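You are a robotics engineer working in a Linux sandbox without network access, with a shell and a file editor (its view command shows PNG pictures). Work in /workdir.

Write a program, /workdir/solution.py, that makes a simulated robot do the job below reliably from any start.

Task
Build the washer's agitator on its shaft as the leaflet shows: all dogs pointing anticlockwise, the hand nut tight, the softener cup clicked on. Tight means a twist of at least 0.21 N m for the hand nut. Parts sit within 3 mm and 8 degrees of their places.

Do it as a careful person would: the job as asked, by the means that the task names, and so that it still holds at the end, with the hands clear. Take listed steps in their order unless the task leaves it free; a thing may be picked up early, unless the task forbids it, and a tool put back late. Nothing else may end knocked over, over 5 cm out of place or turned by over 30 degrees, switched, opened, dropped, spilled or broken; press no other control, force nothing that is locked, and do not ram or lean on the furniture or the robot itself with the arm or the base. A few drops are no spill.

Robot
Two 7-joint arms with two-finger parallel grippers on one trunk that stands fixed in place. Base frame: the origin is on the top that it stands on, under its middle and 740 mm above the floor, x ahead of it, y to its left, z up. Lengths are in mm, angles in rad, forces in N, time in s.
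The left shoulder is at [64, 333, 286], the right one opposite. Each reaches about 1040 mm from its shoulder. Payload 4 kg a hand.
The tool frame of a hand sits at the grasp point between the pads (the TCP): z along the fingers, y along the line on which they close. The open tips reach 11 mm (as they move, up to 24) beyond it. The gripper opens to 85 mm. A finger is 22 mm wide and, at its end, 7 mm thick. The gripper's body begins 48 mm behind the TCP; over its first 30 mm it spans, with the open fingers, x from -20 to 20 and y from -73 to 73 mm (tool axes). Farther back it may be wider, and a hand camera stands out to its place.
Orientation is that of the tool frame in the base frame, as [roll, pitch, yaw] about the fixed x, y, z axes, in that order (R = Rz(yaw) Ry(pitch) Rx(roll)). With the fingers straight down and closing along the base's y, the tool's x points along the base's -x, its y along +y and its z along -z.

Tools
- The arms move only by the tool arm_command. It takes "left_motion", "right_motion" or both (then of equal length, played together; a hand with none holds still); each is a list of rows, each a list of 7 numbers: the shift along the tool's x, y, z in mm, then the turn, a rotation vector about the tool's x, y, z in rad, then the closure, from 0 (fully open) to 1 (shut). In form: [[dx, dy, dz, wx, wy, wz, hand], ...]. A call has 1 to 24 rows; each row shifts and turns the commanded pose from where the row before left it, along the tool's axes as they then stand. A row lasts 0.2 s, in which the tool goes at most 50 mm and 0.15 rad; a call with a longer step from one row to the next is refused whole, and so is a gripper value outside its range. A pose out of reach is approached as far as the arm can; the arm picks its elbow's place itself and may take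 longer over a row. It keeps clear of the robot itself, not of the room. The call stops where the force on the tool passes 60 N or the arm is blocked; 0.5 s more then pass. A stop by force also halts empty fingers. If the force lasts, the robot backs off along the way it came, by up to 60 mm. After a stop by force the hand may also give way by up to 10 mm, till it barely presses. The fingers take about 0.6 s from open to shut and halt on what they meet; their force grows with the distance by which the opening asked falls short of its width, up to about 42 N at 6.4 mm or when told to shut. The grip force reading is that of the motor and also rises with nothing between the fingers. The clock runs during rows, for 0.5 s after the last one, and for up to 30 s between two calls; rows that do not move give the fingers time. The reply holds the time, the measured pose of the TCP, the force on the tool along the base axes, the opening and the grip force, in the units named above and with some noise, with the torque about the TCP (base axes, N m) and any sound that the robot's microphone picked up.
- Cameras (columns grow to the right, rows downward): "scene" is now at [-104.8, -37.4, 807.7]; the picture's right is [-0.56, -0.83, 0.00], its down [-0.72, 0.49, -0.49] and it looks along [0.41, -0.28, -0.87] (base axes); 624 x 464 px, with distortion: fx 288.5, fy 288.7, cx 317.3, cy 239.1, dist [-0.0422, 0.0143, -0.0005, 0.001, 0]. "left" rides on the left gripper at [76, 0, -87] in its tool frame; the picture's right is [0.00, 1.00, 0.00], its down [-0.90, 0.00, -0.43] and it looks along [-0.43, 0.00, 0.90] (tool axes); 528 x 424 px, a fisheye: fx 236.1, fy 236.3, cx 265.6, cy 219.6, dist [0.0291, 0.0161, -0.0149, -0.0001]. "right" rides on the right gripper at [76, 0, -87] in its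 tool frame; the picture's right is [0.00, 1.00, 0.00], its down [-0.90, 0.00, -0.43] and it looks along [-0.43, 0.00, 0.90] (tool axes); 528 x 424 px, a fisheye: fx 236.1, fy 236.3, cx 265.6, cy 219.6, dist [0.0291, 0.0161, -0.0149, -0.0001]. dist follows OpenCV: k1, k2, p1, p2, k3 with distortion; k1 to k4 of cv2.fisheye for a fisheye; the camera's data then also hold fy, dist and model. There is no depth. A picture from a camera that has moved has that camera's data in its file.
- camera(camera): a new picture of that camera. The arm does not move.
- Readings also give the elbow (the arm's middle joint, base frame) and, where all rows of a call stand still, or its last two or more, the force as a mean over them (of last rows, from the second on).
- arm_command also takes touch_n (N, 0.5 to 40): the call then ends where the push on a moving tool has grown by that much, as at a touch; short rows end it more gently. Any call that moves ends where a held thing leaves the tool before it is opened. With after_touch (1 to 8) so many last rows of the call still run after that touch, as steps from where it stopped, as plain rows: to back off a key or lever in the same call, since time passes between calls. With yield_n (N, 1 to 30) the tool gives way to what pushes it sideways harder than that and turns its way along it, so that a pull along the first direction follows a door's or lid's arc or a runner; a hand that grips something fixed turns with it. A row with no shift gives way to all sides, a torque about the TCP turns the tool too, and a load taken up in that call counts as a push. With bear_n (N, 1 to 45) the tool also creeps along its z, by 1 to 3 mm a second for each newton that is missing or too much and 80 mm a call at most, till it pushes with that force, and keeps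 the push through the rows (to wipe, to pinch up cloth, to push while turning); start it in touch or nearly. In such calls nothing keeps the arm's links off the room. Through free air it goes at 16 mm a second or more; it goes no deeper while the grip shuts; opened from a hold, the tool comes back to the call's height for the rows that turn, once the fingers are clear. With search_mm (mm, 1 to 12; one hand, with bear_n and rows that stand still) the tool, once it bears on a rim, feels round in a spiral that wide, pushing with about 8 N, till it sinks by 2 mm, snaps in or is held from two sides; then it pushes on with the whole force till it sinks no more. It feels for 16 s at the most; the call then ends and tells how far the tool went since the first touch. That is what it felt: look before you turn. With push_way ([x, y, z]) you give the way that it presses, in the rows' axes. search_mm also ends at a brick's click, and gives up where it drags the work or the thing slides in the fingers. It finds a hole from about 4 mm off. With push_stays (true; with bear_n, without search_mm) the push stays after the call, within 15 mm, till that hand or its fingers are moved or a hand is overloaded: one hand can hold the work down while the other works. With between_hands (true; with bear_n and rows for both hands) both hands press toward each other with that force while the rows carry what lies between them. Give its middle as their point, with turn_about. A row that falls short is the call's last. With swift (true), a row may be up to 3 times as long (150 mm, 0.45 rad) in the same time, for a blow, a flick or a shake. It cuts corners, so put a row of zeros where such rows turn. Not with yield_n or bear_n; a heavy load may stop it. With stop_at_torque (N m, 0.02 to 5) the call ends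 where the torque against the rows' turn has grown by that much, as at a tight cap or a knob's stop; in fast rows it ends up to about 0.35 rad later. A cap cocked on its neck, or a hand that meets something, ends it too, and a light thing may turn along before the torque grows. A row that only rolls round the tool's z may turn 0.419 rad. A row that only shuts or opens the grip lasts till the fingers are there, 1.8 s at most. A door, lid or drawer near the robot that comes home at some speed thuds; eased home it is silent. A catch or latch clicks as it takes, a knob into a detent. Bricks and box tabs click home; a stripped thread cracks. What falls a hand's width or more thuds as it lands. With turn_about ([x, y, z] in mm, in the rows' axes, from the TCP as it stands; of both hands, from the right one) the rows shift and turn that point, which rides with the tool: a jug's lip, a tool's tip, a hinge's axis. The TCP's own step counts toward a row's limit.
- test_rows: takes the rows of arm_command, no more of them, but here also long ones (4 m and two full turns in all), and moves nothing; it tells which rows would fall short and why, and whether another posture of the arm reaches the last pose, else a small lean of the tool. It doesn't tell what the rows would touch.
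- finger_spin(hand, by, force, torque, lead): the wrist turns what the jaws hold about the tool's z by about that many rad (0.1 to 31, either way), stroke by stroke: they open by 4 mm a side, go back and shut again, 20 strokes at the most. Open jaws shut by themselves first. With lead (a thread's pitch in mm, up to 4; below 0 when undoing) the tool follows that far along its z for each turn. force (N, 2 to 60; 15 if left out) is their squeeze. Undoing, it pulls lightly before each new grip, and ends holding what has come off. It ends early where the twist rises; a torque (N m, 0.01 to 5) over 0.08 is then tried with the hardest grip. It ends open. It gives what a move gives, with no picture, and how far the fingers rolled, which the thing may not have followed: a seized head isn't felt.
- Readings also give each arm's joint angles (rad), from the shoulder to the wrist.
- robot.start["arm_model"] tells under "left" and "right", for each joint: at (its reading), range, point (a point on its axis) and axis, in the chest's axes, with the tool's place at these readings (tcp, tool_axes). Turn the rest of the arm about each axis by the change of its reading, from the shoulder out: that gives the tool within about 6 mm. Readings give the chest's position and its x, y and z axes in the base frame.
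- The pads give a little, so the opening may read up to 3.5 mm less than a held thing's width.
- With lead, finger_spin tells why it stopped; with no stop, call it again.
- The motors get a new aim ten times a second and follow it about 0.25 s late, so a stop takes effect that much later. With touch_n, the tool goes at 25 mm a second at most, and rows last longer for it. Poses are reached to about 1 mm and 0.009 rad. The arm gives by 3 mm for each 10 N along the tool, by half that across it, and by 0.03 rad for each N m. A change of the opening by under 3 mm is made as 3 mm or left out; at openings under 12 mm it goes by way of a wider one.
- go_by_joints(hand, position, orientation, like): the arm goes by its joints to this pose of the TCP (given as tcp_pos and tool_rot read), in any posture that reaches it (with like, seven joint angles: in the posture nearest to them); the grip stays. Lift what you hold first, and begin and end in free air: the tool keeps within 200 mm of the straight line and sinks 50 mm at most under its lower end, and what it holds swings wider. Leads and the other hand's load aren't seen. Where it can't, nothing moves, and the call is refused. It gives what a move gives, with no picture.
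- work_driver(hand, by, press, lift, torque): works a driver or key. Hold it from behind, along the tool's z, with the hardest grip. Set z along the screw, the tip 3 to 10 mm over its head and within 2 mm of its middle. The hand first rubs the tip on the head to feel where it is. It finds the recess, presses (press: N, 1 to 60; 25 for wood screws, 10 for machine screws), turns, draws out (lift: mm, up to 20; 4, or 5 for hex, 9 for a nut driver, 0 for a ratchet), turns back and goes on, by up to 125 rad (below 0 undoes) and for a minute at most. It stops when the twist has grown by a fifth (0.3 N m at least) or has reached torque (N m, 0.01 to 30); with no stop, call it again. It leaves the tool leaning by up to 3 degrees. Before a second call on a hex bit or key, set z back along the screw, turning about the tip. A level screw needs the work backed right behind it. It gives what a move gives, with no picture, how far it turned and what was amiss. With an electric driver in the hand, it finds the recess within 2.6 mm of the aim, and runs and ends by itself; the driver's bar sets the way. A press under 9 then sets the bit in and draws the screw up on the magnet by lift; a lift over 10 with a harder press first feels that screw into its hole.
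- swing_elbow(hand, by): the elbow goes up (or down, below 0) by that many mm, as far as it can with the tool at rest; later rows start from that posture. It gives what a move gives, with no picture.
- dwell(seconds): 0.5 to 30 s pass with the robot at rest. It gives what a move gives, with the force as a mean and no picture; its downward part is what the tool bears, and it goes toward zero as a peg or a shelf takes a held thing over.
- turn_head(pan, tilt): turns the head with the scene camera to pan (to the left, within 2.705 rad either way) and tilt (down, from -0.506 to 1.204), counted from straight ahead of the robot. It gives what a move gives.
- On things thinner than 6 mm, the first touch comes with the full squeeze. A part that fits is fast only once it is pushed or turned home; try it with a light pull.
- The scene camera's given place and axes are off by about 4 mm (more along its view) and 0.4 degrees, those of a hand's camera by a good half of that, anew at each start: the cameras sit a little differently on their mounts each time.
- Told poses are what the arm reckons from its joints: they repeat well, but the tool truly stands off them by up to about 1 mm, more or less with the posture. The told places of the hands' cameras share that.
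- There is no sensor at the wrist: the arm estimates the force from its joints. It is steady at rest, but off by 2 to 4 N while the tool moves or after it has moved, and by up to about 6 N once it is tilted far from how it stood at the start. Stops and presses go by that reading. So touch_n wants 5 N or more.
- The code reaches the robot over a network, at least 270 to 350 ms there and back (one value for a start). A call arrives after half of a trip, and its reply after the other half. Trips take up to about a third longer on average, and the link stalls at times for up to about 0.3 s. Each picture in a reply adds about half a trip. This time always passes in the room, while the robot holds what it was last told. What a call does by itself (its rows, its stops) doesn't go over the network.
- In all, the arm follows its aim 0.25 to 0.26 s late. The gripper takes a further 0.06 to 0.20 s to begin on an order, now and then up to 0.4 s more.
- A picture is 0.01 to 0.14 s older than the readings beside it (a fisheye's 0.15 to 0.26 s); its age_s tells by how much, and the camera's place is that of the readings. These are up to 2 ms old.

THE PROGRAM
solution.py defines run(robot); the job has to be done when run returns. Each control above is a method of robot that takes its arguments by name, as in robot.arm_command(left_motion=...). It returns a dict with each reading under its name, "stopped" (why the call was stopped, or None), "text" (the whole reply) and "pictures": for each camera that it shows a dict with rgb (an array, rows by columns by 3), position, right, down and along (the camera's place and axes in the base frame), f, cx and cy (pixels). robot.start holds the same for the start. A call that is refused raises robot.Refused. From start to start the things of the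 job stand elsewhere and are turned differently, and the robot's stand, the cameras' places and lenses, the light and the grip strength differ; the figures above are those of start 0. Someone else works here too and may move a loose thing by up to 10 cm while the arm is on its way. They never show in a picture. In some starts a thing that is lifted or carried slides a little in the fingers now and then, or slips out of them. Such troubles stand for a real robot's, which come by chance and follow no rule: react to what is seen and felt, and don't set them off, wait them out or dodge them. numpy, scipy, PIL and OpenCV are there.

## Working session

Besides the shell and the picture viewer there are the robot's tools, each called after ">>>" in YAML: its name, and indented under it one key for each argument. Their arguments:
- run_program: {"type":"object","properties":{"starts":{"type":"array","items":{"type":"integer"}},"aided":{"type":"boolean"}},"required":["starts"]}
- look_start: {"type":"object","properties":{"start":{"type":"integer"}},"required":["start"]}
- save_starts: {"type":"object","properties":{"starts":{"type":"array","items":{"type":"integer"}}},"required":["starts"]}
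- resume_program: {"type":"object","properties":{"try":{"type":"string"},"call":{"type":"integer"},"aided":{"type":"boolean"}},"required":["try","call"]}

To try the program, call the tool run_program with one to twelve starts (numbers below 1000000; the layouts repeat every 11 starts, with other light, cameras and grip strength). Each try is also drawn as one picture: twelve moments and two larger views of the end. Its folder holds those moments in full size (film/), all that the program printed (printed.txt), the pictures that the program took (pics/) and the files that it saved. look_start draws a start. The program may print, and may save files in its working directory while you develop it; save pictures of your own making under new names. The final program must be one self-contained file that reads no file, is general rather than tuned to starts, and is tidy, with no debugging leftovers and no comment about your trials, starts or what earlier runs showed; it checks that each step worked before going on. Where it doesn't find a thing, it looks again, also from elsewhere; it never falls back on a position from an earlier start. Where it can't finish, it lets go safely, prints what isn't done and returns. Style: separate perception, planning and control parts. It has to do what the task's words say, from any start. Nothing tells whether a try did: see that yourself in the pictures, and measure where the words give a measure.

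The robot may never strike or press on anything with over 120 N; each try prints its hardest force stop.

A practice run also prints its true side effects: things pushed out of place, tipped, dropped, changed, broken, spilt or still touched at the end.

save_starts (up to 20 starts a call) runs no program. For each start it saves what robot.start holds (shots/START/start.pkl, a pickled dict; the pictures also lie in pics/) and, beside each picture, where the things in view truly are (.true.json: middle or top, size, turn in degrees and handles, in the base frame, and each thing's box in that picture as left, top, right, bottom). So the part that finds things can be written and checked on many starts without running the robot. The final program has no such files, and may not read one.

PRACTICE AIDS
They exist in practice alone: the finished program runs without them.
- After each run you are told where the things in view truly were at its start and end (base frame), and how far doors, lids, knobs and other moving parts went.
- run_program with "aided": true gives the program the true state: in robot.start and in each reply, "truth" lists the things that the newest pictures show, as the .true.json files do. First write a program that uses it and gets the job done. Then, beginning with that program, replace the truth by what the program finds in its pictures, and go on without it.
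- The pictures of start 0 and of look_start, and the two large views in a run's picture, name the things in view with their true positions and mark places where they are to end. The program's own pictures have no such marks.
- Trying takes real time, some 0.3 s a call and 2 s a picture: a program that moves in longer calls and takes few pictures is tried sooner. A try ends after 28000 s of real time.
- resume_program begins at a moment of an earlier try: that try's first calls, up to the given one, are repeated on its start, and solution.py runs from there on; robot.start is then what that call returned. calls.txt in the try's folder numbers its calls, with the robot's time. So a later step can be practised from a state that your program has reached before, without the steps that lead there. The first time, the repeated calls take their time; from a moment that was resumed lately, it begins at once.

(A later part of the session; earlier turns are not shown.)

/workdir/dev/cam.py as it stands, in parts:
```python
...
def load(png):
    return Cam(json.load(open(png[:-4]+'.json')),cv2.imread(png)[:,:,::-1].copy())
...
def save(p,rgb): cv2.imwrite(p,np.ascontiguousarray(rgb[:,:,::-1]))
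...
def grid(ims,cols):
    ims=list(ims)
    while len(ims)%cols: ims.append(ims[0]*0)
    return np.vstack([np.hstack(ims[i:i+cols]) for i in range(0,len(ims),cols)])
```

```bash
cd /workdir; cut -c1-330 runs/009_start0/printed.txt | head -105
```

```text
left to [450 350 400] at [449.7, 349.9, 400.6] [-3.141, -0.004, -0.005] F [1.9, -1.3, -0.2] w 85.3 q [-0.099, 0.182, -0.056, 1.358, 0.009, 1.6, 0.049] None [] t 7.4
right to [ 260 -215  380] at [260.0, -215.1, 380.7] [-3.14, -0.002, 0.527] F [-1.4, -1.5, 0.3] w 85.3 q [0.496, -0.201, -0.012, 1.798, -0.005, 1.543, 0.019] None [] t 15.9
pic right
right to [ 141.8 -200.1  260. ] at [141.4, -200.3, 258.7] [3.136, -0.001, -0.705] F [0.2, -1.8, 0.8] w 85.3 q [0.241, -0.387, -0.464, 2.267, -0.178, 1.236, -1.319] None [] t 19.1
pic right
right to [ 200. -249.  260.] at [200.5, -249.2, 260.1] [3.14, -0.002, 0.522] F [0.4, -0.2, -1.3] w 85.3 q [0.576, -0.318, 0.038, 2.265, 0.016, 1.19, -0.024] None [] t 23.8
pic right
right to [ 213.2 -323.8  260. ] at [213.1, -323.6, 260.8] [-3.14, -0.003, 1.745] F [0.6, -1.8, -0.5] w 85.3 q [0.878, -0.438, 0.506, 2.288, 0.215, 1.25, 1.264] None [] t 28.4
pic right
right to [ 200 -249  260] at [199.0, -248.5, 259.4] [3.137, 0.007, 1.744] F [-0.2, -0.8, -0.9] w 85.3 q [0.918, -0.339, 0.25, 2.276, 0.098, 1.197, 1.026] None [] t 31.6
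pic right
right to [ 200 -249  260] at [200.0, -249.0, 259.4] [-3.141, 0.003, -0.698] F [0.8, 0.5, 0.8] w 85.3 q [0.281, -0.314, -0.154, 2.262, -0.054, 1.192, -1.105] None [] t 37.9
pic right
right to [ 200 -249  320] at [199.7, -249.2, 319.5] [-3.141, -0.005, 0.527] F [-1.0, -0.8, -0.9] w 85.3 q [0.63, -0.368, 0.066, 2.098, 0.024, 1.407, -0.045] None [] t 42.5
right [0, 0, 1, 0, 0, 0, 0] 1 {}
     [0.3, 0.2, -0.6, -3.141, -0.004, 0.523]
     [0.3, 0.2, -1.8, -3.141, -0.004, 0.523]
     [0.3, 0.1, -2.9, -3.141, -0.004, 0.523]
     [0.3, 0.2, -4.0, -3.141, -0.004, 0.523]
     [0.4, 0.3, -5.0, -3.141, -0.004, 0.523]
     [0.3, 0.0, -6.0, -3.141, -0.004, 0.523]
     [0.6, 0.0, -7.2, -3.141, -0.004, 0.523]
     [0.2, 0.2, -8.2, -3.141, -0.004, 0.523]
     [0.3, 0.1, -9.0, -3.141, -0.004, 0.523]
     [0.3, 0.1, -9.7, -3.141, -0.004, 0.523]
     [0.4, 0.1, -10.7, -3.141, -0.004, 0.523]
     [0.5, 0.3, -11.8, -3.141, -0.004, 0.523]
right [0, 0, 1, 0, 0, 0, 0] 4 {}
     [-0.2, 0.1, -3.7, -3.141, -0.004, 0.523]
     [0.0, -0.2, -8.1, -3.141, -0.004, 0.523]
     [0.2, -0.2, -11.9, -3.141, -0.004, 0.523]
     [0.4, 0.1, -15.9, -3.141, -0.004, 0.523]
     [0.1, 0.0, -20.2, -3.141, -0.004, 0.523]
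     [0.6, 0.2, -24.1, -3.141, -0.004, 0.523]
right [0, 0, 4, 0, 0, 0, 0] 1 {'touch_n': 8}
     [-1.0, -0.8, -3.7, -3.141, -0.004, 0.522]
     [-0.8, -0.6, -7.4, -3.141, -0.004, 0.523]
     [-0.9, -0.5, -12.2, -3.141, -0.004, 0.523]
     [-0.7, -0.4, -15.8, -3.141, -0.004, 0.523]
     [-0.6, -0.4, -19.9, -3.141, -0.004, 0.523]
     [-0.3, -0.1, -24.0, -3.141, -0.004, 0.523]
200 every row is in reach
170 every row is in reach
150 every row is in reach
130 right hand would fall short: row 3 (row 3: joint 4 at its end (1 is at the shoulder); short by 27.0 mm and 0.0 rad; no clear posture reaches the last pose from here; it does with the tool turned by [-0.244, 0.07, 0.0] rad about the base axes)
-170 every row is in reach
-120 every row is in reach
-90 every row is in reach
-60 every row is in reach
120 every row is in reach
150 every row is in reach
180 every row is in reach
right to [ 260 -215  380] at [259.3, -215.0, 380.3] [-3.138, 0.004, 0.524] F [1.0, -0.1, 0.7] w 85.3 q [0.611, -0.201, 0.075, 1.798, 0.01, 1.548, -0.016] None [] t 76.7
right to [250   0 300] at [251.0, 0.6, 298.9] [3.135, -0.002, 0.0] F [0.5, -0.2, 1.4] w 85.3 q [0.845, 0.208, -0.251, 1.658, 0.059, 1.286, -1.107] None [] t 79.0
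pic right
right to [ 200 -100  300] at [199.6, -100.7, 299.6] [-3.138, 0.354, -0.785] F [1.6, -0.9, -0.1] w 85.3 q [0.562, -0.068, -0.047, 2.016, -0.37, 1.274, -1.272] None [] t 81.8
pic right
right to [ 300 -300  380] at [299.6, -300.5, 381.2] [3.141, -0.002, 0.002] F [1.6, -1.0, -2.8] w 85.3 q [0.508, -0.195, 0.302, 1.785, 0.058, 1.541, -0.211] None [] t 84.6
right to [ 340 -610  400] at [341.2, -608.0, 399.8] [3.136, -0.004, -0.787] F [0.3, 0.9, 0.4] w 85.3 q [-0.063, 0.248, 0.969, 1.37, -0.199, 1.625, 0.216] None [] t 87.6
left to [ 300 -150  330] at [298.7, -147.9, 330.2] [3.138, 0.003, -1.049] F [0.1, -0.3, -1.5] w 85.3 q [0.845, 0.609, -0.548, 1.016, 0.298, 1.59, -0.253] None [] t 91.6
left to [ 248.9 -190.8  260. ] at [248.9, -191.6, 260.2] [3.142, 0.002, -2.271] F [0.6, 0.3, -0.9] w 85.3 q [0.852, 0.75, -0.81, 1.112, 0.52, 1.475, 0.707] None [] t 94.2
pic left
left to [ 162.  -183.2  260. ] at [161.6, -182.5, 260.2] [-3.141, -0.002, -1.049] F [1.4, -0.7, -0.7] w 85.3 q [1.084, 0.6, -0.527, 1.262, 0.297, 1.354, -0.548] None [] t 98.8
pic left
left to [ 200. -249.  260.] at [200.1, -249.6, 259.7] [-3.14, 0.003, 0.176] F [0.9, 0.1, 0.8] w 85.3 q [1.246, 0.75, -0.204, 0.915, 0.136, 1.489, -1.585] None [] t 103.3
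pic left
left to [ 200 -249  320] at [199.0, -248.3, 320.2] [3.142, -0.002, 0.0] F [-1.0, -0.6, -0.4] w 85.3 q [1.253, 0.749, -0.232, 0.728, 0.161, 1.677, -1.408] None [] t 106.6
left [0, 0, 1, 0, 0, 0, 0] 1 {}
     [0.5, -0.5, -1.8, 3.142, -0.002, 0.0]
     [0.7, -0.1, -2.3, 3.142, -0.002, 0.0]
     [0.5, -0.4, -3.3, 3.142, -0.002, 0.0]
     [0.7, -0.5, -4.8, 3.142, -0.002, 0.0]
     [-0.1, -1.4, -5.3, 3.142, -0.002, 0.0]
     [-0.1, -1.1, -6.8, 3.142, -0.002, 0.0]
     [0.0, -1.1, -7.6, 3.142, -0.002, 0.0]
     [0.0, -1.1, -8.6, 3.142, -0.002, 0.0]
     [0.2, -1.0, -9.4, 3.142, -0.002, 0.0]
     [0.0, -1.1, -10.9, 3.142, -0.002, 0.0]
     [0.2, -1.3, -11.9, 3.142, -0.002, 0.0]
     [-0.2, -0.9, -12.6, 3.142, -0.002, 0.0]
left [0, 0, 1, 0, 0, 0, 0] 4 {}
     [-0.1, -0.4, -3.6, 3.142, -0.002, 0.0]
     [0.0, -0.3, -8.0, 3.142, -0.002, 0.0]
     [0.7, -0.3, -11.7, 3.142, -0.002, 0.0]
     [0.7, -0.3, -16.1, 3.142, -0.002, 0.0]
     [0.5, -0.6, -20.0, 3.142, -0.002, 0.0]
     [0.2, -0.7, -23.5, 3.142, -0.002, 0.0]
left [0, 0, 4, 0, 0, 0, 0] 1 {'touch_n': 8}
     [0.5, 0.6, -4.7, 3.142, -0.002, 0.0]
     [0.2, 0.4, -8.6, 3.142, -0.002, 0.0]
     [-0.1, 0.2, -12.5, 3.142, -0.002, 0.0]
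     [0.7, 1.1, -16.6, 3.142, -0.002, 0.0]
     [0.4, 1.1, -21.0, 3.142, -0.002, 0.0]
     [0.5, 0.7, -24.6, 3.142, -0.002, 0.0]
t: 141.6
left_tcp_pos: [199.7, -249.1, 182.5]
left_tool_rot: [3.136, -0.003, 0.0]
left_contact_force: [0.9, 0.5, 1.3]
left_moment: [-0.03, 0.12, 0.04]
left_grip_width: 85.3
left_grasp_force: 0.2
left_joint angles: [1.215, 0.792, -0.253, 1.094, 0.19, 1.271, -1.452]
left_elbow: [168.8, 51.9, 582.1]
right_tcp_pos: [341.1, -608.2, 399.8]
right_tool_rot: [3.136, -0.004, -0.787]
```

```bash
cd /workdir; ls; ls dev runs; cat dev/cam.py; cat dev/kin.py; cat dev/ex0.py
```

```text
dev
pics
runs
shots
solution.py
start0
tmp
dev:
cam.py
ex0.py
fit0.py
kin.py
m1.py
m2.py
m3.py
m4.py

runs:
002_start1
003_start0
004_start0
005_start4
006_start4
007_start0
008_start0
009_start0
import numpy as np, cv2, json, pickle
from scipy.spatial.transform import Rotation as Rot
class Cam:
    def __init__(s,p,rgb=None):
        s.pos=np.array(p['position'],float)
        R=np.array([p['right'],p['down'],p['along']],float).T
        u,_,vt=np.linalg.svd(R); s.R=u@vt
        s.f=p['f']; s.fy=p.get('fy',p['f']); s.cx=p['cx']; s.cy=p['cy']; s.dist=np.array(p['dist'],float); s.fish=p['model']=='fisheye'
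        s.rgb=p.get('rgb') if rgb is None else rgb
    def project(s,P):
        P=np.asarray(P,float); q=(P-s.pos)@s.R
        x,y,z=q[...,0],q[...,1],q[...,2]
        if s.fish:
            r=np.hypot(x,y); th=np.arctan2(r,z); t2=th*th; k=s.dist
            td=th*(1+t2*(k[0]+t2*(k[1]+t2*(k[2]+t2*k[3]))))
            sc=td/np.maximum(r,1e-9); a,b=x*sc,y*sc
        else:
            z=np.maximum(z,1e-6); x=x/z; y=y/z; r2=x*x+y*y; k1,k2,p1,p2,k3=s.dist
            g=1+r2*(k1+r2*(k2+r2*k3)); a=x*g+2*p1*x*y+p2*(r2+2*x*x); b=y*g+p1*(r2+2*y*y)+2*p2*x*y
        return np.stack([s.cx+s.f*a,s.cy+s.fy*b],-1)
    def ray(s,uv):
        uv=np.asarray(uv,float); a=(uv[...,0]-s.cx)/s.f; b=(uv[...,1]-s.cy)/s.fy
        if s.fish:
            td=np.hypot(a,b); th=td.copy(); k=s.dist
            for _ in range(12):
                t2=th*th; th=td/(1+t2*(k[0]+t2*(k[1]+t2*(k[2]+t2*k[3]))))
            sc=np.sin(th)/np.maximum(td,1e-9); d=np.stack([a*sc,b*sc,np.cos(th)],-1)
        else:
            x,y=a.copy(),b.copy(); k1,k2,p1,p2,k3=s.dist
            for _ in range(12):
                r2=x*x+y*y; g=1+r2*(k1+r2*(k2+r2*k3))
                x,y=(a-2*p1*x*y-p2*(r2+2*x*x))/g,(b-p1*(r2+2*y*y)-2*p2*x*y)/g
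            d=np.stack([x,y,np.ones_like(x)],-1); d/=np.linalg.norm(d,axis=-1,keepdims=True)
        return d@s.R.T
    def hit(s,uv,z):
        d=s.ray(uv); t=(z-s.pos[2])/d[...,2]
        return s.pos+d*t[...,None]
    def ortho(s,c,z,half,res):
        n=int(round(2*half/res)); g=(np.arange(n)-(n-1)/2)*res
        X,Y=np.meshgrid(c[0]+g,c[1]-g)
        uv=s.project(np.stack([X,Y,np.full_like(X,z)],-1)).astype(np.float32)
        return cv2.remap(s.rgb,uv[...,0],uv[...,1],cv2.INTER_CUBIC)
def load(png):
    return Cam(json.load(open(png[:-4]+'.json')),cv2.imread(png)[:,:,::-1].copy())
def start(s): return pickle.load(open(f'/workdir/shots/{s}/start.pkl','rb'))
def save(p,rgb): cv2.imwrite(p,np.ascontiguousarray(rgb[:,:,::-1]))
def plane_view(c,o,u,v,w,h,res):
    o,u,v=map(lambda a:np.array(a,float),(o,u,v))
    a=(np.arange(int(w/res))-w/res/2)*res; b=(np.arange(int(h/res))-h/res/2)*res
    A,Bb=np.meshgrid(a,b); uv=c.project(o+A[...,None]*u+Bb[...,None]*v).astype(np.float32)
    return cv2.remap(c.rgb,uv[...,0],uv[...,1],cv2.INTER_CUBIC)
def look(c,P,fov=60,n=600):
    d=np.array(P,float)-c.pos; L=np.linalg.norm(d); d/=L
    u=c.R[:,0]-d*(d@c.R[:,0]); u/=np.linalg.norm(u); v=np.cross(d,u)
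    return plane_view(c,P,u,v,fov,fov,fov/n)
def grid(ims,cols):
    ims=list(ims)
    while len(ims)%cols: ims.append(ims[0]*0)
    return np.vstack([np.hstack(ims[i:i+cols]) for i in range(0,len(ims),cols)])
import numpy as np, math
from scipy.spatial.transform import Rotation as Rot
def rodr(a,t):
    K=np.array([[0,-a[2],a[1]],[a[2],0,-a[0]],[-a[1],a[0],0]]); return np.eye(3)+math.sin(t)*K+(1-math.cos(t))*K@K
def down(yaw, tilt=0.0):
    a=math.radians(yaw)
    x=np.array([math.cos(a),math.sin(a),0]); z=np.array([0,0,-1.0])
    R=np.stack([x,np.cross(z,x),z],1)
    return R@Rot.from_rotvec([0,-math.radians(tilt),0]).as_matrix()
class Kin:
    def __init__(s,start,h):
        m=start['arm_model'][h]; c=np.array(start['chest position'])
        s.q0=np.array(m['at']); s.lim=np.array(m['range']); s.pt=np.array(m['point'])+c
        s.ax=np.array(m['axis']); s.ax/=np.linalg.norm(s.ax,axis=1,keepdims=True)
        s.tcp=np.array(m['tcp'])+c; u,_,v=np.linalg.svd(np.array(m['tool_axes']).T); s.Rt=u@v
    def fk(s,q):
        R=np.eye(3); t=np.zeros(3); P=[];A=[]
        for i in range(7):
            P.append(R@s.pt[i]+t); A.append(R@s.ax[i])
            Ri=rodr(s.ax[i],q[i]-s.q0[i]); t=t+R@(s.pt[i]-Ri@s.pt[i]); R=R@Ri
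        return R@s.tcp+t,R@s.Rt,np.array(P),np.array(A)
    def ik(s,p,R,q,it=60):
        q=np.array(q,float)
        for _ in range(it):
            pp,RR,P,A=s.fk(q); e=np.r_[(p-pp)/300,Rot.from_matrix(R@RR.T).as_rotvec()]
            if np.linalg.norm(e)<1e-4: return q,True
            J=np.vstack([np.cross(A,pp-P).T/300,A.T])
            free=np.ones(7,bool)
            for k in range(3):
                Jf=J*free; dq=Jf.T@np.linalg.solve(Jf@Jf.T+1e-4*np.eye(6),e); dq*=min(1,0.4/np.abs(dq).max())
                bad=free&((q+dq<s.lim[:,0])&(dq<0)|(q+dq>s.lim[:,1])&(dq>0))
                if not bad.any(): break
                free&=~bad
            q=np.clip(q+dq,s.lim[:,0],s.lim[:,1])
        return q,False
import numpy as np, math
from scipy.spatial.transform import Rotation as Rot
def down(yaw, tilt=0.0):
    """tool down, x axis towards heading yaw (deg); tilt leans the fingers toward -x of the tool"""
    a=math.radians(yaw)
    x=np.array([math.cos(a),math.sin(a),0]); z=np.array([0,0,-1.0])
    R=np.stack([x,np.cross(z,x),z],1)
    return R@Rot.from_rotvec([0,-math.radians(tilt),0]).as_matrix()
class B:
    def __init__(s,robot):
        s.r=robot; s.last=robot.start; s.g={'left':0.0,'right':0.0}
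    def pose(s,h):
        return np.array(s.last[h+'_tcp_pos'],float), Rot.from_euler('xyz',s.last[h+'_tool_rot']).as_matrix()
    def call(s,name,**k):
        r=getattr(s.r,name)(**k)
        if 'left_tcp_pos' in r: s.last=r
        return r
    def rows(s,h,p,R=None,g=None,step=45,n=None):
        p0,R0=s.pose(h); p=np.array(p,float); R=R0 if R is None else R
        if g is not None: s.g[h]=g
        w=Rot.from_matrix(R0.T@R).as_rotvec()
        n=n or max(1,math.ceil(np.linalg.norm(p-p0)/step),math.ceil(np.linalg.norm(w)/0.14))
        out=[]
        for i in range(n):
            Ri=R0@Rot.from_rotvec(w*i/n).as_matrix()
            out.append([*map(float,Ri.T@(p-p0)/n),*map(float,w/n),s.g[h]])
        return out
    def move(s,h,p,R=None,g=None,step=45,n=None,**k):
        rows=s.rows(h,p,R,g,step,n)
        for i in range(0,len(rows),24):
            r=s.call('arm_command',**{h+'_motion':rows[i:i+24]},**k)
        s.rep(h,p,r); return r
    def rep(s,h,p,r):
        print(h,'to',np.round(p,1),'at',r[h+'_tcp_pos'],r[h+'_tool_rot'],'F',r[h+'_contact_force'],'w',r[h+'_grip_width'],'q',r[h+'_joint angles'],r['stopped'],list(r.get('pictures',{})),'t',r['t'])
    def joints(s,h,p,R,like=None):
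        k={} if like is None else {'like':like}
        r=s.call('go_by_joints',hand=h,position=[float(v) for v in p],orientation=[float(v) for v in Rot.from_matrix(R).as_euler('xyz')],**k)
        s.rep(h,p,r); return r
    def pic(s,c):
        r=s.r.camera(camera=c); print('pic',c); return r
```

```bash
cd /workdir; cat dev/fit0.py; cat dev/m3.py; cat solution.py | tail -60; ls runs/009*/ runs/009*/*; ls shots/0 shots/0/pics; cat shots/0/pics/000_scene.true.json
```

```text
# development-only shape measuring
from cam import *
from scipy.optimize import least_squares
import copy, math
def corrected(c,e):
    d=copy.copy(c); d.pos=c.pos+c.R@e[:3]; d.R=c.R@Rot.from_rotvec(np.array(e[3:6])/100).as_matrix(); d.f=c.f*(1+e[6]/100); d.fy=c.fy*(1+e[6]/100); d.cx=c.cx+e[7]; d.cy=c.cy+e[8]; return d
UP=np.array([0,0,1.])
def circle(r,z,kind,n=60,c=(0,0),pol=None):
    a=np.arange(n)*2*np.pi/n; rad=np.stack([np.cos(a),np.sin(a),0*a],1)
    return dict(p=rad*r+[c[0],c[1],z],t=np.cross(UP,rad),w=rad,kind=kind,pol=pol)
def line(a,b,z,kind,n=10,pol=None,m=0.15):
    a=np.array([*a,z],float);b=np.array([*b,z],float); s=np.linspace(m,1-m,n)[:,None]; t=(b-a)/np.linalg.norm(b-a)
    return dict(p=a+s*(b-a),t=np.tile(t,(n,1)),w=np.tile(np.cross(t,UP),(n,1)),kind=kind,pol=pol)
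def square(h,z,kind,n=8,pol=None):
    c=[(h,-h),(h,h),(-h,h),(-h,-h)]
    return [line(c[i],c[(i+1)%4],z,kind,n,pol) for i in range(4)]
def place(edges,x,y,z,yaw):
    R=Rot.from_euler('z',yaw,degrees=True).as_matrix()
    P=np.vstack([e['p'] for e in edges])@R.T+[x,y,z]; T=np.vstack([e['t'] for e in edges])@R.T; W=np.vstack([e['w'] for e in edges])@R.T
    K=np.concatenate([[e['kind']]*len(e['p']) for e in edges]); pol=np.vstack([np.tile(e['pol'] if e['pol'] is not None else (0,0,0),(len(e['p']),1)) for e in edges]).astype(float)
    return P,T,W,K,pol
def search(c,P,T,W,K,pol,rng):
    v=c.pos-P; wall=(W*v).sum(1)>0
    vis=np.where(K=='all',True,np.where(K=='far',~wall,wall))
    uv=c.project(P); t=c.project(P+T*.2)-uv; t/=np.linalg.norm(t,axis=1,keepdims=True); n=np.stack([t[:,1],-t[:,0]],1)
    o=c.project(P+W*.2)-uv; n*=np.sign((n*o).sum(1))[:,None]
    h,w=c.rgb.shape[:2]; vis&=(uv[:,0]>6)&(uv[:,0]<w-6)&(uv[:,1]>6)&(uv[:,1]<h-6)
    s=np.arange(-rng-1,rng+1.01,.25); img=c.rgb.astype(np.float32); prof=0
    for k in (-1,0,1):
        g=(uv[:,None]+s[None,:,None]*n[:,None]+k*t[:,None]).astype(np.float32)
        prof=prof+cv2.remap(img,g[...,0],g[...,1],cv2.INTER_CUBIC)/3
    d=(prof[:,:-8]+prof[:,1:-7]+prof[:,2:-6]-prof[:,8:]-prof[:,7:-1]-prof[:,6:-2])/3; s=s[4:-4]
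    r=np.where(np.abs(pol).sum(1)[:,None]>0,np.einsum('nsk,nk->ns',d,pol),np.linalg.norm(d,axis=2))
    i=np.argmax(r*np.exp(-.5*(s/rng)**2),1)
    for _ in range(6):
        j=np.arange(len(i)); i=np.clip(i,1,len(s)-2); i=i+(r[j,i+1]>r[j,i])*1-((r[j,i-1]>r[j,i])&(r[j,i+1]<=r[j,i]))*1
    ok=vis&(i>0)&(i<len(s)-1); i=np.clip(i,1,len(s)-2)
    a,b,cc=r[j,i-1],r[j,i],r[j,i+1]; off=s[i]+.25*np.clip(.5*(a-cc)/np.minimum(a-2*b+cc,-1e-6),-1,1)
    ok&=b>3
    return ok,uv+off[:,None]*n,n,b
def fit(cams,model,x0,free,rngs=(8,5,3,2,2),show=None,fov=100,verbose=True):
    """model(x)->list of (edges,x,y,z,yaw) ; x has e0..e5 = hand-eye"""
    x=dict(x0)
    def geo(x):
        parts=[place(*m) for m in model(x)]; return [np.concatenate([p[i] for p in parts]) for i in range(5)]
    def E(x): return np.array([x.get(f'e{i}',0) for i in range(9)])
    for rng in rngs:
        G=geo(x); obs=[search(corrected(c,E(x)),*G,rng) for c in cams]
        def res(v,split=False):
            y=dict(x); y.update(zip(free,v)); P=geo(y)[0]
            out=[((corrected(c,E(y)).project(P[ok])-q[ok])*n[ok]).sum(1) for c,(ok,q,n,b) in zip(cams,obs)]
            return out if split else np.concatenate(out)
        if not free: break
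        s=least_squares(res,[x[k] for k in free],loss='cauchy',f_scale=max(.3,rng/6)); x.update(zip(free,s.x))
    if verbose and free: print({k:round(float(x[k]),2) for k in free}); print(' med res',[round(float(np.median(np.abs(r))),2) if len(r) else None for r in res(s.x,True)])
    if show:
        ims=[]; G=geo(x); ctr=G[0].mean(0)
        for c,(ok,q,n,b) in zip(cams,obs):
            d=corrected(c,E(x)); uv=d.project(G[0]); c0=d.project(ctr); half=max(20,np.abs(uv[ok]-c0).max()*1.15 if ok.any() else 50); k=225/half
            M=np.array([[k,0,225-k*c0[0]],[0,k,225-k*c0[1]]]); im=cv2.warpAffine(c.rgb,M,(450,450),flags=cv2.INTER_CUBIC)
            for p_,q_,o in zip(uv,q,ok):
                if o:
                    cv2.circle(im,tuple(((p_-c0)*k*16+3600).astype(int)),20,(255,0,0),-1,16,4); cv2.circle(im,tuple(((q_-c0)*k*16+3600).astype(int)),14,(0,255,255),-1,16,4)
            ims.append(im)
        save(show,grid(ims,min(4,len(ims))))
    return x
def pics(run,h):
    import glob
    return [load(f) for f in sorted(glob.glob(f'/workdir/runs/{run}*/pics/*_{h}.png'))[1:]]
LUM=(.58,.58,.58); DARK=(-.58,-.58,-.58)
from fit0 import *
ER={'e0': 0.99, 'e1': 0.14, 'e2': 0.9, 'e3': 0.34, 'e4': 0.2, 'e5': 0.4}
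EL={'e0': 1.3, 'e1': 1.7, 'e2': 6.0, 'e3': -0.3, 'e4': 0.65, 'e5': -0.28}
R=pics('004','right'); L=pics('004','left'); L7=pics('007','left'); L8=pics('008','left'); R8=pics('008','right')
def cc(c,E): return corrected(c,np.array([E.get(f'e{i}',0) for i in range(9)]))
def oview(c,P,yaw,half,n=600,step=5):
    a=math.radians(yaw); im=plane_view(c,P,(math.cos(a),math.sin(a),0),(math.sin(a),-math.cos(a),0),2*half,2*half,2*half/n); im=cv2.resize(im,(n,n))
    for x in range(-int(half//step)*step,int(half),step):
        for y in range(-int(half//step)*step,int(half),step):
            cv2.circle(im,(int(n/2+x*n/2/half),int(n/2-y*n/2/half)),1,(0,255,255) if x and y else (255,0,0),-1)
    return im
if __name__=='__main__':
    ims=[oview(cc(L[9],EL),(416,-110,18),-92,20),oview(cc(R[9],ER),(386,-222,18),-106,20),oview(cc(L[6],EL),(320.8,-44.8,22),96.7,45),
     oview(cc(L[6],EL),(320.8,-44.8,12),96.7,45),oview(cc(R[1],ER),(172,-613,165),70,30),oview(cc(R[0],ER),(172,-613,3),70,120,step=20)]
    save('../tmp/a.png',grid(ims,3))
        if 'left_tcp_pos' in r: s.last=r
        return r
    def rows(s,h,p,R=None,g=None,step=45,n=None):
        p0,R0=s.pose(h); p=np.array(p,float); R=R0 if R is None else R
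        if g is not None: s.g[h]=g
        w=Rot.from_matrix(R0.T@R).as_rotvec()
        n=n or max(1,math.ceil(np.linalg.norm(p-p0)/step),math.ceil(np.linalg.norm(w)/0.14))
        out=[]
        for i in range(n):
            Ri=R0@Rot.from_rotvec(w*i/n).as_matrix()
            out.append([*map(float,Ri.T@(p-p0)/n),*map(float,w/n),s.g[h]])
        return out
    def move(s,h,p,R=None,g=None,step=45,n=None,**k):
        rows=s.rows(h,p,R,g,step,n)
        for i in range(0,len(rows),24):
            r=s.call('arm_command',**{h+'_motion':rows[i:i+24]},**k)
        s.rep(h,p,r); return r
    def rep(s,h,p,r):
        print(h,'to',np.round(p,1),'at',r[h+'_tcp_pos'],r[h+'_tool_rot'],'F',r[h+'_contact_force'],'w',r[h+'_grip_width'],'q',r[h+'_joint angles'],r['stopped'],list(r.get('pictures',{})),'t',r['t'])
    def joints(s,h,p,R,like=None):
        k={} if like is None else {'like':like}
        r=s.call('go_by_joints',hand=h,position=[float(v) for v in p],orientation=[float(v) for v in Rot.from_matrix(R).as_euler('xyz')],**k)
        s.rep(h,p,r); return r
    def pic(s,c):
        r=s.r.camera(camera=c); print('pic',c); return r
def run(robot):
    b=B(robot)
    def steps(h,n,row,k=1,**kw):
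        p0=b.pose(h)[0]; out=[]
        for i in range(n):
            r=b.call('arm_command',**{h+'_motion':[row]*k},**kw); out.append(np.round(b.pose(h)[0]-p0,1).tolist()+[round(v,3) for v in r[h+'_tool_rot']])
        print(h,row,k,kw); [print('    ',o) for o in out]
    b.joints('left',[450,350,400],down(0),[0,0.3,0,1.2,0,1.6,0])
    h='right'
    b.joints(h,[260,-215,380],down(30),[0.5,-0.2,0,1.8,0,1.5,0]); b.pic(h)
    for y in (-40,30,100):
        a=math.radians(y)
        b.move(h,[200-76*math.cos(a)*(y!=30),-249-76*math.sin(a)*(y!=30),260],down(y)); b.call('dwell',seconds=.5); b.pic(h)
    b.move(h,[200,-249,260],down(100)); b.call('dwell',seconds=.5); b.pic(h)
    b.move(h,[200,-249,260],down(-40)); b.call('dwell',seconds=.5); b.pic(h)
    b.move(h,[200,-249,320],down(30))
    steps(h,12,[0,0,1,0,0,0,0]); steps(h,6,[0,0,1,0,0,0,0],4); steps(h,6,[0,0,4,0,0,0,0],1,touch_n=8)
    for z in (200,170,150,130):
        print(z,robot.test_rows(right_motion=b.rows(h,[200,-249,z]))['text'])
    for y in (-170,-120,-90,-60,120,150,180):
        print(y,robot.test_rows(right_motion=b.rows(h,[200,-249,200],down(y),n=8))['text'])
    b.move(h,[260,-215,380],down(30))
    b.move(h,[250,0,300],down(0)); b.pic(h)
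    b.move(h,[200,-100,300],down(-45,20)); b.pic(h)
    b.move(h,[300,-300,380],down(0))
    b.move(h,[340,-610,400],down(-45))
    h='left'
    b.move(h,[300,-150,330],down(-60))
    for y in (-130,-60,10):
        a=math.radians(y)
        b.move(h,[200-76*math.cos(a)*(y!=10),-249-76*math.sin(a)*(y!=10),260],down(y)); b.call('dwell',seconds=.5); b.pic(h)
    b.move(h,[200,-249,320],down(0))
    steps(h,12,[0,0,1,0,0,0,0]); steps(h,6,[0,0,1,0,0,0,0],4); steps(h,6,[0,0,4,0,0,0,0],1,touch_n=8)
    r=b.call('arm_command',left_motion=[[0,0,4,0,0,0,0]]*24,touch_n=6); print(r['text'])
    b.move(h,[200,-249,320],down(0))
runs/009_start0/calls.txt
runs/009_start0/film.png
runs/009_start0/printed.txt
runs/009_start0/solution.py

runs/009_start0/:
calls.txt
film
film.png
pics
printed.txt
solution.py

runs/009_start0/film:
00_0s.png
01_16s.png
02_30s.png
03_44s.png
04_54s.png
05_66s.png
06_82s.png
07_94s.png
08_107s.png
09_119s.png
10_134s.png
11_143s.png

runs/009_start0/pics:
000_left.json
000_left.png
000_right.json
000_right.png
000_scene.json
000_scene.png
005_right.json
005_right.png
008_right.json
008_right.png
012_right.json
012_right.png
016_right.json
016_right.png
019_right.json
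019_right.png
023_right.json
023_right.png
069_right.json
069_right.png
072_right.json
072_right.png
080_left.json
080_left.png
084_left.json
084_left.png
087_left.json
087_left.png
shots/0:
pics
start.pkl

shots/0/pics:
000_left.json
000_left.png
000_left.true.json
000_right.json
000_right.png
000_right.true.json
000_scene.json
000_scene.png
000_scene.true.json
{"time_s": 0.0, "things": [{"name": "vaned base", "centre": [171.0, -612.0, 83.0], "size": [207.0, 207.0, 165.0], "yaw": 70.0, "tilt": 0, "foot_top_z": [0.0, 165.0], "box": [379, 178, 443, 243]}, {"name": "thrust ring", "centre": [323.0, -409.0, 4.0], "size": [58.0, 58.0, 8.0], "yaw": 33.0, "tilt": 0, "foot_top_z": [0.0, 8.0], "box": [327, 205, 344, 219]}, {"name": "spiral auger", "centre": [165.0, -35.0, 47.0], "size": [128.0, 128.0, 94.0], "yaw": 94.0, "tilt": 0, "foot_top_z": [0.0, 94.0], "box": [234, 285, 283, 334]}, {"name": "drive cam", "centre": [321.0, -45.0, 12.0], "size": [82.0, 82.0, 24.0], "yaw": 97.0, "tilt": 0, "foot_top_z": [0.0, 25.0], "box": [225, 255, 253, 280]}, {"name": "agitator dog", "centre": [68.0, 118.0, 9.0], "size": [13.0, 28.0, 18.0], "yaw": 15.0, "tilt": 0, "foot_top_z": [0.0, 18.0], "box": [221, 370, 232, 380]}, {"name": "agitator dog", "centre": [386.0, -222.0, 9.0], "size": [13.0, 28.0, 18.0], "yaw": -106.0, "tilt": 0, "foot_top_z": [0.0, 18.0], "box": [277, 220, 281, 229]}, {"name": "agitator dog", "centre": [311.0, 223.0, 9.0], "size": [13.0, 28.0, 18.0], "yaw": 51.0, "tilt": 0, "foot_top_z": [0.0, 18.0], "box": [150, 313, 159, 325]}, {"name": "agitator dog", "centre": [416.0, -110.0, 9.0], "size": [13.0, 28.0, 18.0], "yaw": -92.0, "tilt": 0, "foot_top_z": [0.0, 18.0], "box": [241, 230, 248, 239]}, {"name": "dog retainer", "centre": [378.0, -551.0, 8.0], "size": [76.0, 76.0, 16.0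], "yaw": -159.0, "tilt": 0, "foot_top_z": [0.0, 16.0], "box": [348, 175, 369, 192]}, {"name": "hand nut", "centre": [401.0, -276.0, 9.0], "size": [32.0, 32.0, 17.0], "yaw": -53.0, "tilt": 0, "foot_top_z": [0.0, 17.0], "box": [285, 208, 295, 218]}, {"name": "softener cup", "centre": [417.0, 99.0, 48.0], "size": [102.0, 102.0, 97.0], "yaw": 148.0, "tilt": 0, "foot_top_z": [0.0, 97.0], "box": [155, 242, 200, 284]}]}
```

View /workdir/start0/pics/000_scene.png

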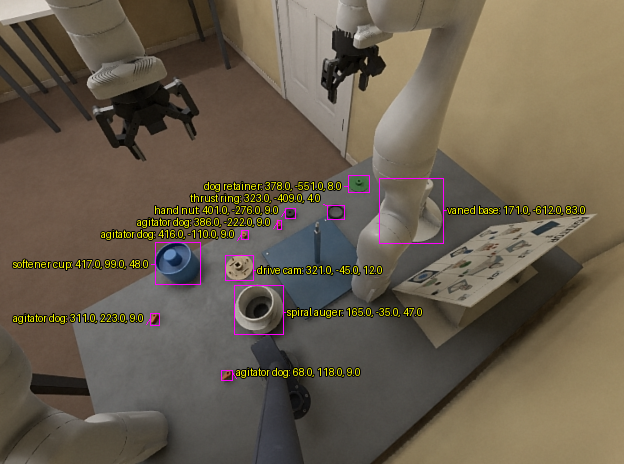

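```bash
cd /workdir/dev; python -c "
from cam import *
import glob
f=sorted(glob.glob('../runs/009*/pics/*.png'))
f=[x for x in f if '000_' not in x]
save('../tmp/a.png',grid([load(x).rgb for x in f[:9]],3))
"; ls ../runs/007*/pics; ls ../pics
```

```text
000_left.json
000_left.png
000_right.json
000_right.png
000_scene.json
000_scene.png
005_left.json
005_left.png
007_left.json
007_left.png
010_left.json
010_left.png
012_left.json
012_left.png
017_left.json
017_left.png
022_left.json
022_left.png
024_left.json
024_left.png
031_right.json
031_right.png
033_right.json
033_right.png
036_right.json
036_right.png
038_right.json
038_right.png
```

View /workdir/tmp/a.png

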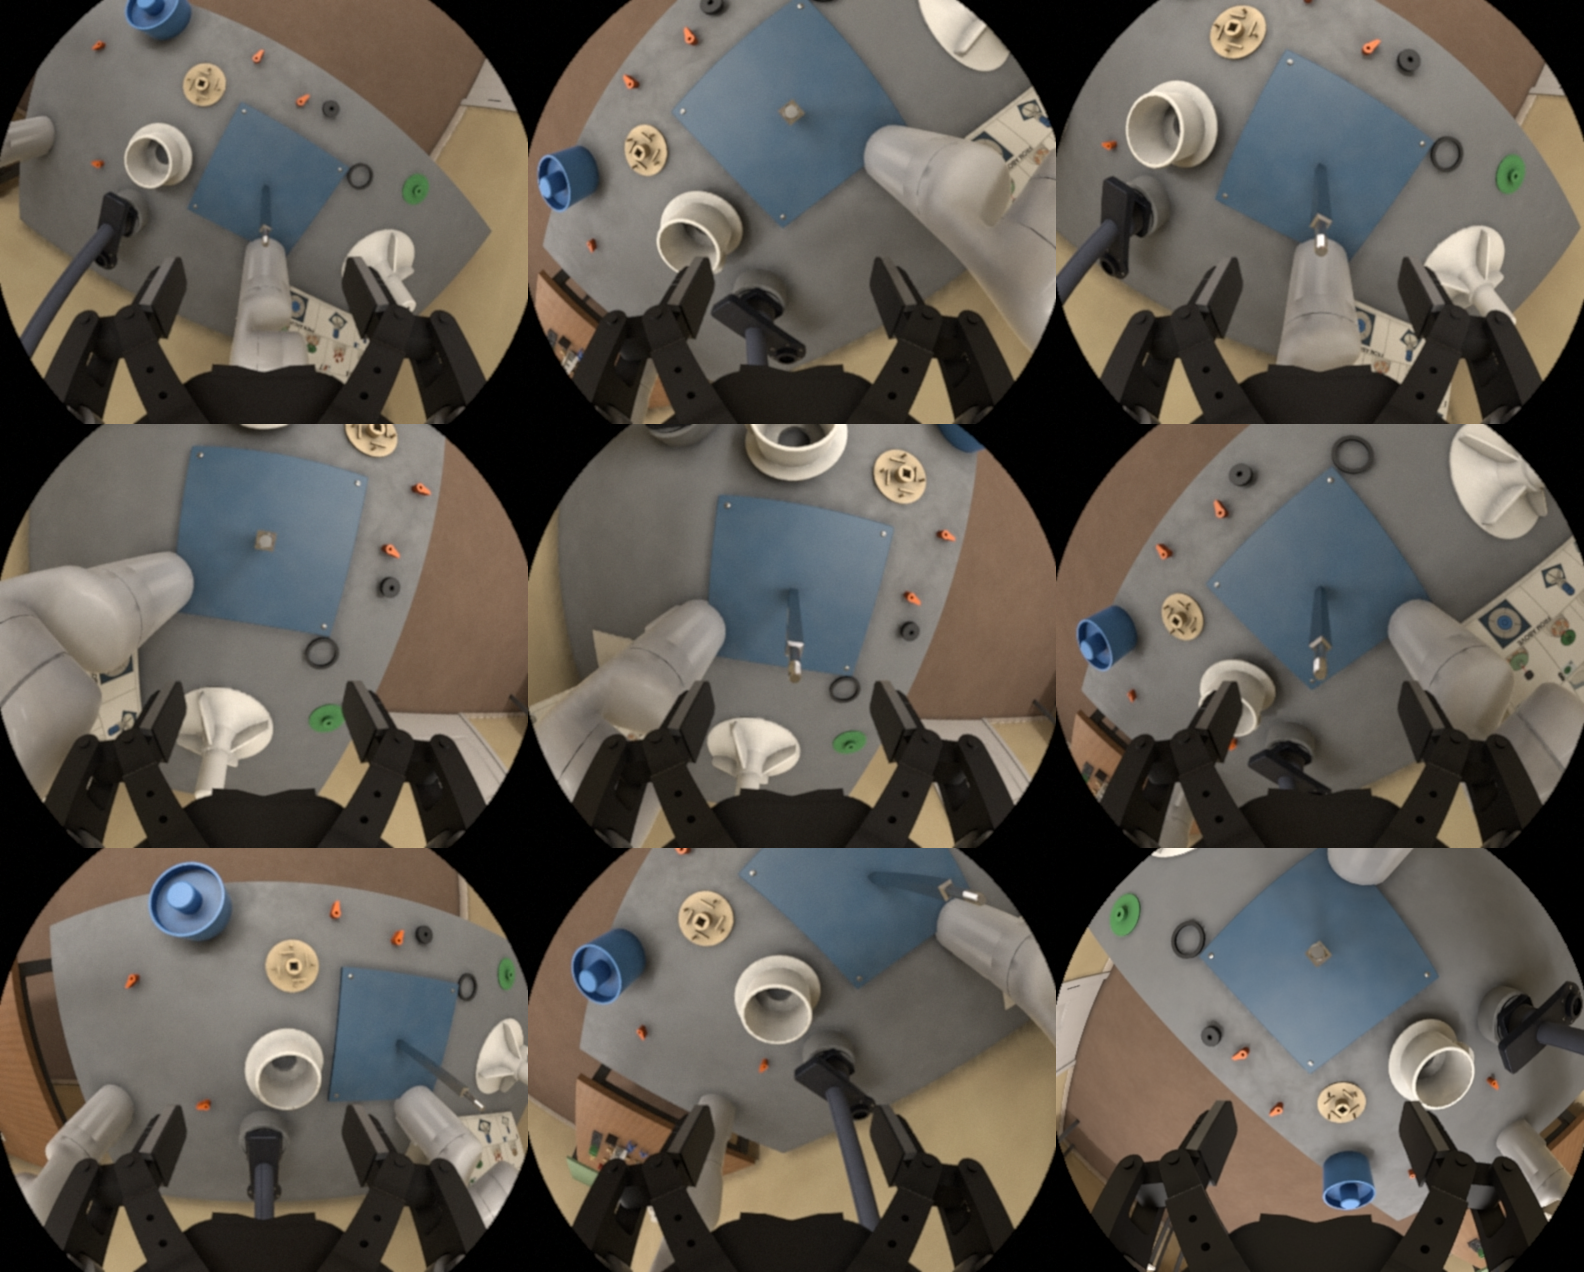

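```bash
cd /workdir/dev; python -c "
from cam import *
import glob
f=sorted(glob.glob('../runs/007*/pics/*_right.png'))
f=[x for x in f if '000_' not in x]
save('../tmp/a.png',grid([cv2.resize(load(x).rgb,None,fx=1.6,fy=1.6,interpolation=cv2.INTER_CUBIC) for x in f],2))
"; ls ../tmp; cat ../runs/009_start0/printed.txt | tail -30 | cut -c1-250
```

```text
a.png
b.png
c.png
left [0, 0, 4, 0, 0, 0, 0] 1 {'touch_n': 8}
     [0.5, 0.6, -4.7, 3.142, -0.002, 0.0]
     [0.2, 0.4, -8.6, 3.142, -0.002, 0.0]
     [-0.1, 0.2, -12.5, 3.142, -0.002, 0.0]
     [0.7, 1.1, -16.6, 3.142, -0.002, 0.0]
     [0.4, 1.1, -21.0, 3.142, -0.002, 0.0]
     [0.5, 0.7, -24.6, 3.142, -0.002, 0.0]
t: 141.6
left_tcp_pos: [199.7, -249.1, 182.5]
left_tool_rot: [3.136, -0.003, 0.0]
left_contact_force: [0.9, 0.5, 1.3]
left_moment: [-0.03, 0.12, 0.04]
left_grip_width: 85.3
left_grasp_force: 0.2
left_joint angles: [1.215, 0.792, -0.253, 1.094, 0.19, 1.271, -1.452]
left_elbow: [168.8, 51.9, 582.1]
right_tcp_pos: [341.1, -608.2, 399.8]
right_tool_rot: [3.136, -0.004, -0.787]
right_contact_force: [0.2, 0.9, 0.3]
right_moment: [-0.32, 0.05, 0.04]
right_grip_width: 85.3
right_grasp_force: 0.0
right_joint angles: [-0.063, 0.248, 0.969, 1.37, -0.199, 1.625, 0.218]
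right_elbow: [167.8, -344.9, 692.1]
left joints allow a turn about the tool's z of: [4.887, -2.094]
chest position: [0.0, -0.1, 285.8]
chest axes: [[1.0, 0.0, 0.0], [0.0, 1.0, 0.0], [0.0, 0.0, 1.0]]
head pan, tilt: [-0.595, 1.056]
stopped in row 22 (left hand): the force on the tool changed by as much as was asked; the commanded pose now lies on the row's line, as far along as the tool got
left to [ 200 -249  320] at [199.6, -249.3, 320.4] [3.14, -0.004, 0.0] F [0.2, -0.2, -1.7] w 85.3 q [1.25, 0.75, -0.244, 0.724, 0.169, 1.679, -1.41] None [] t 143.2
```

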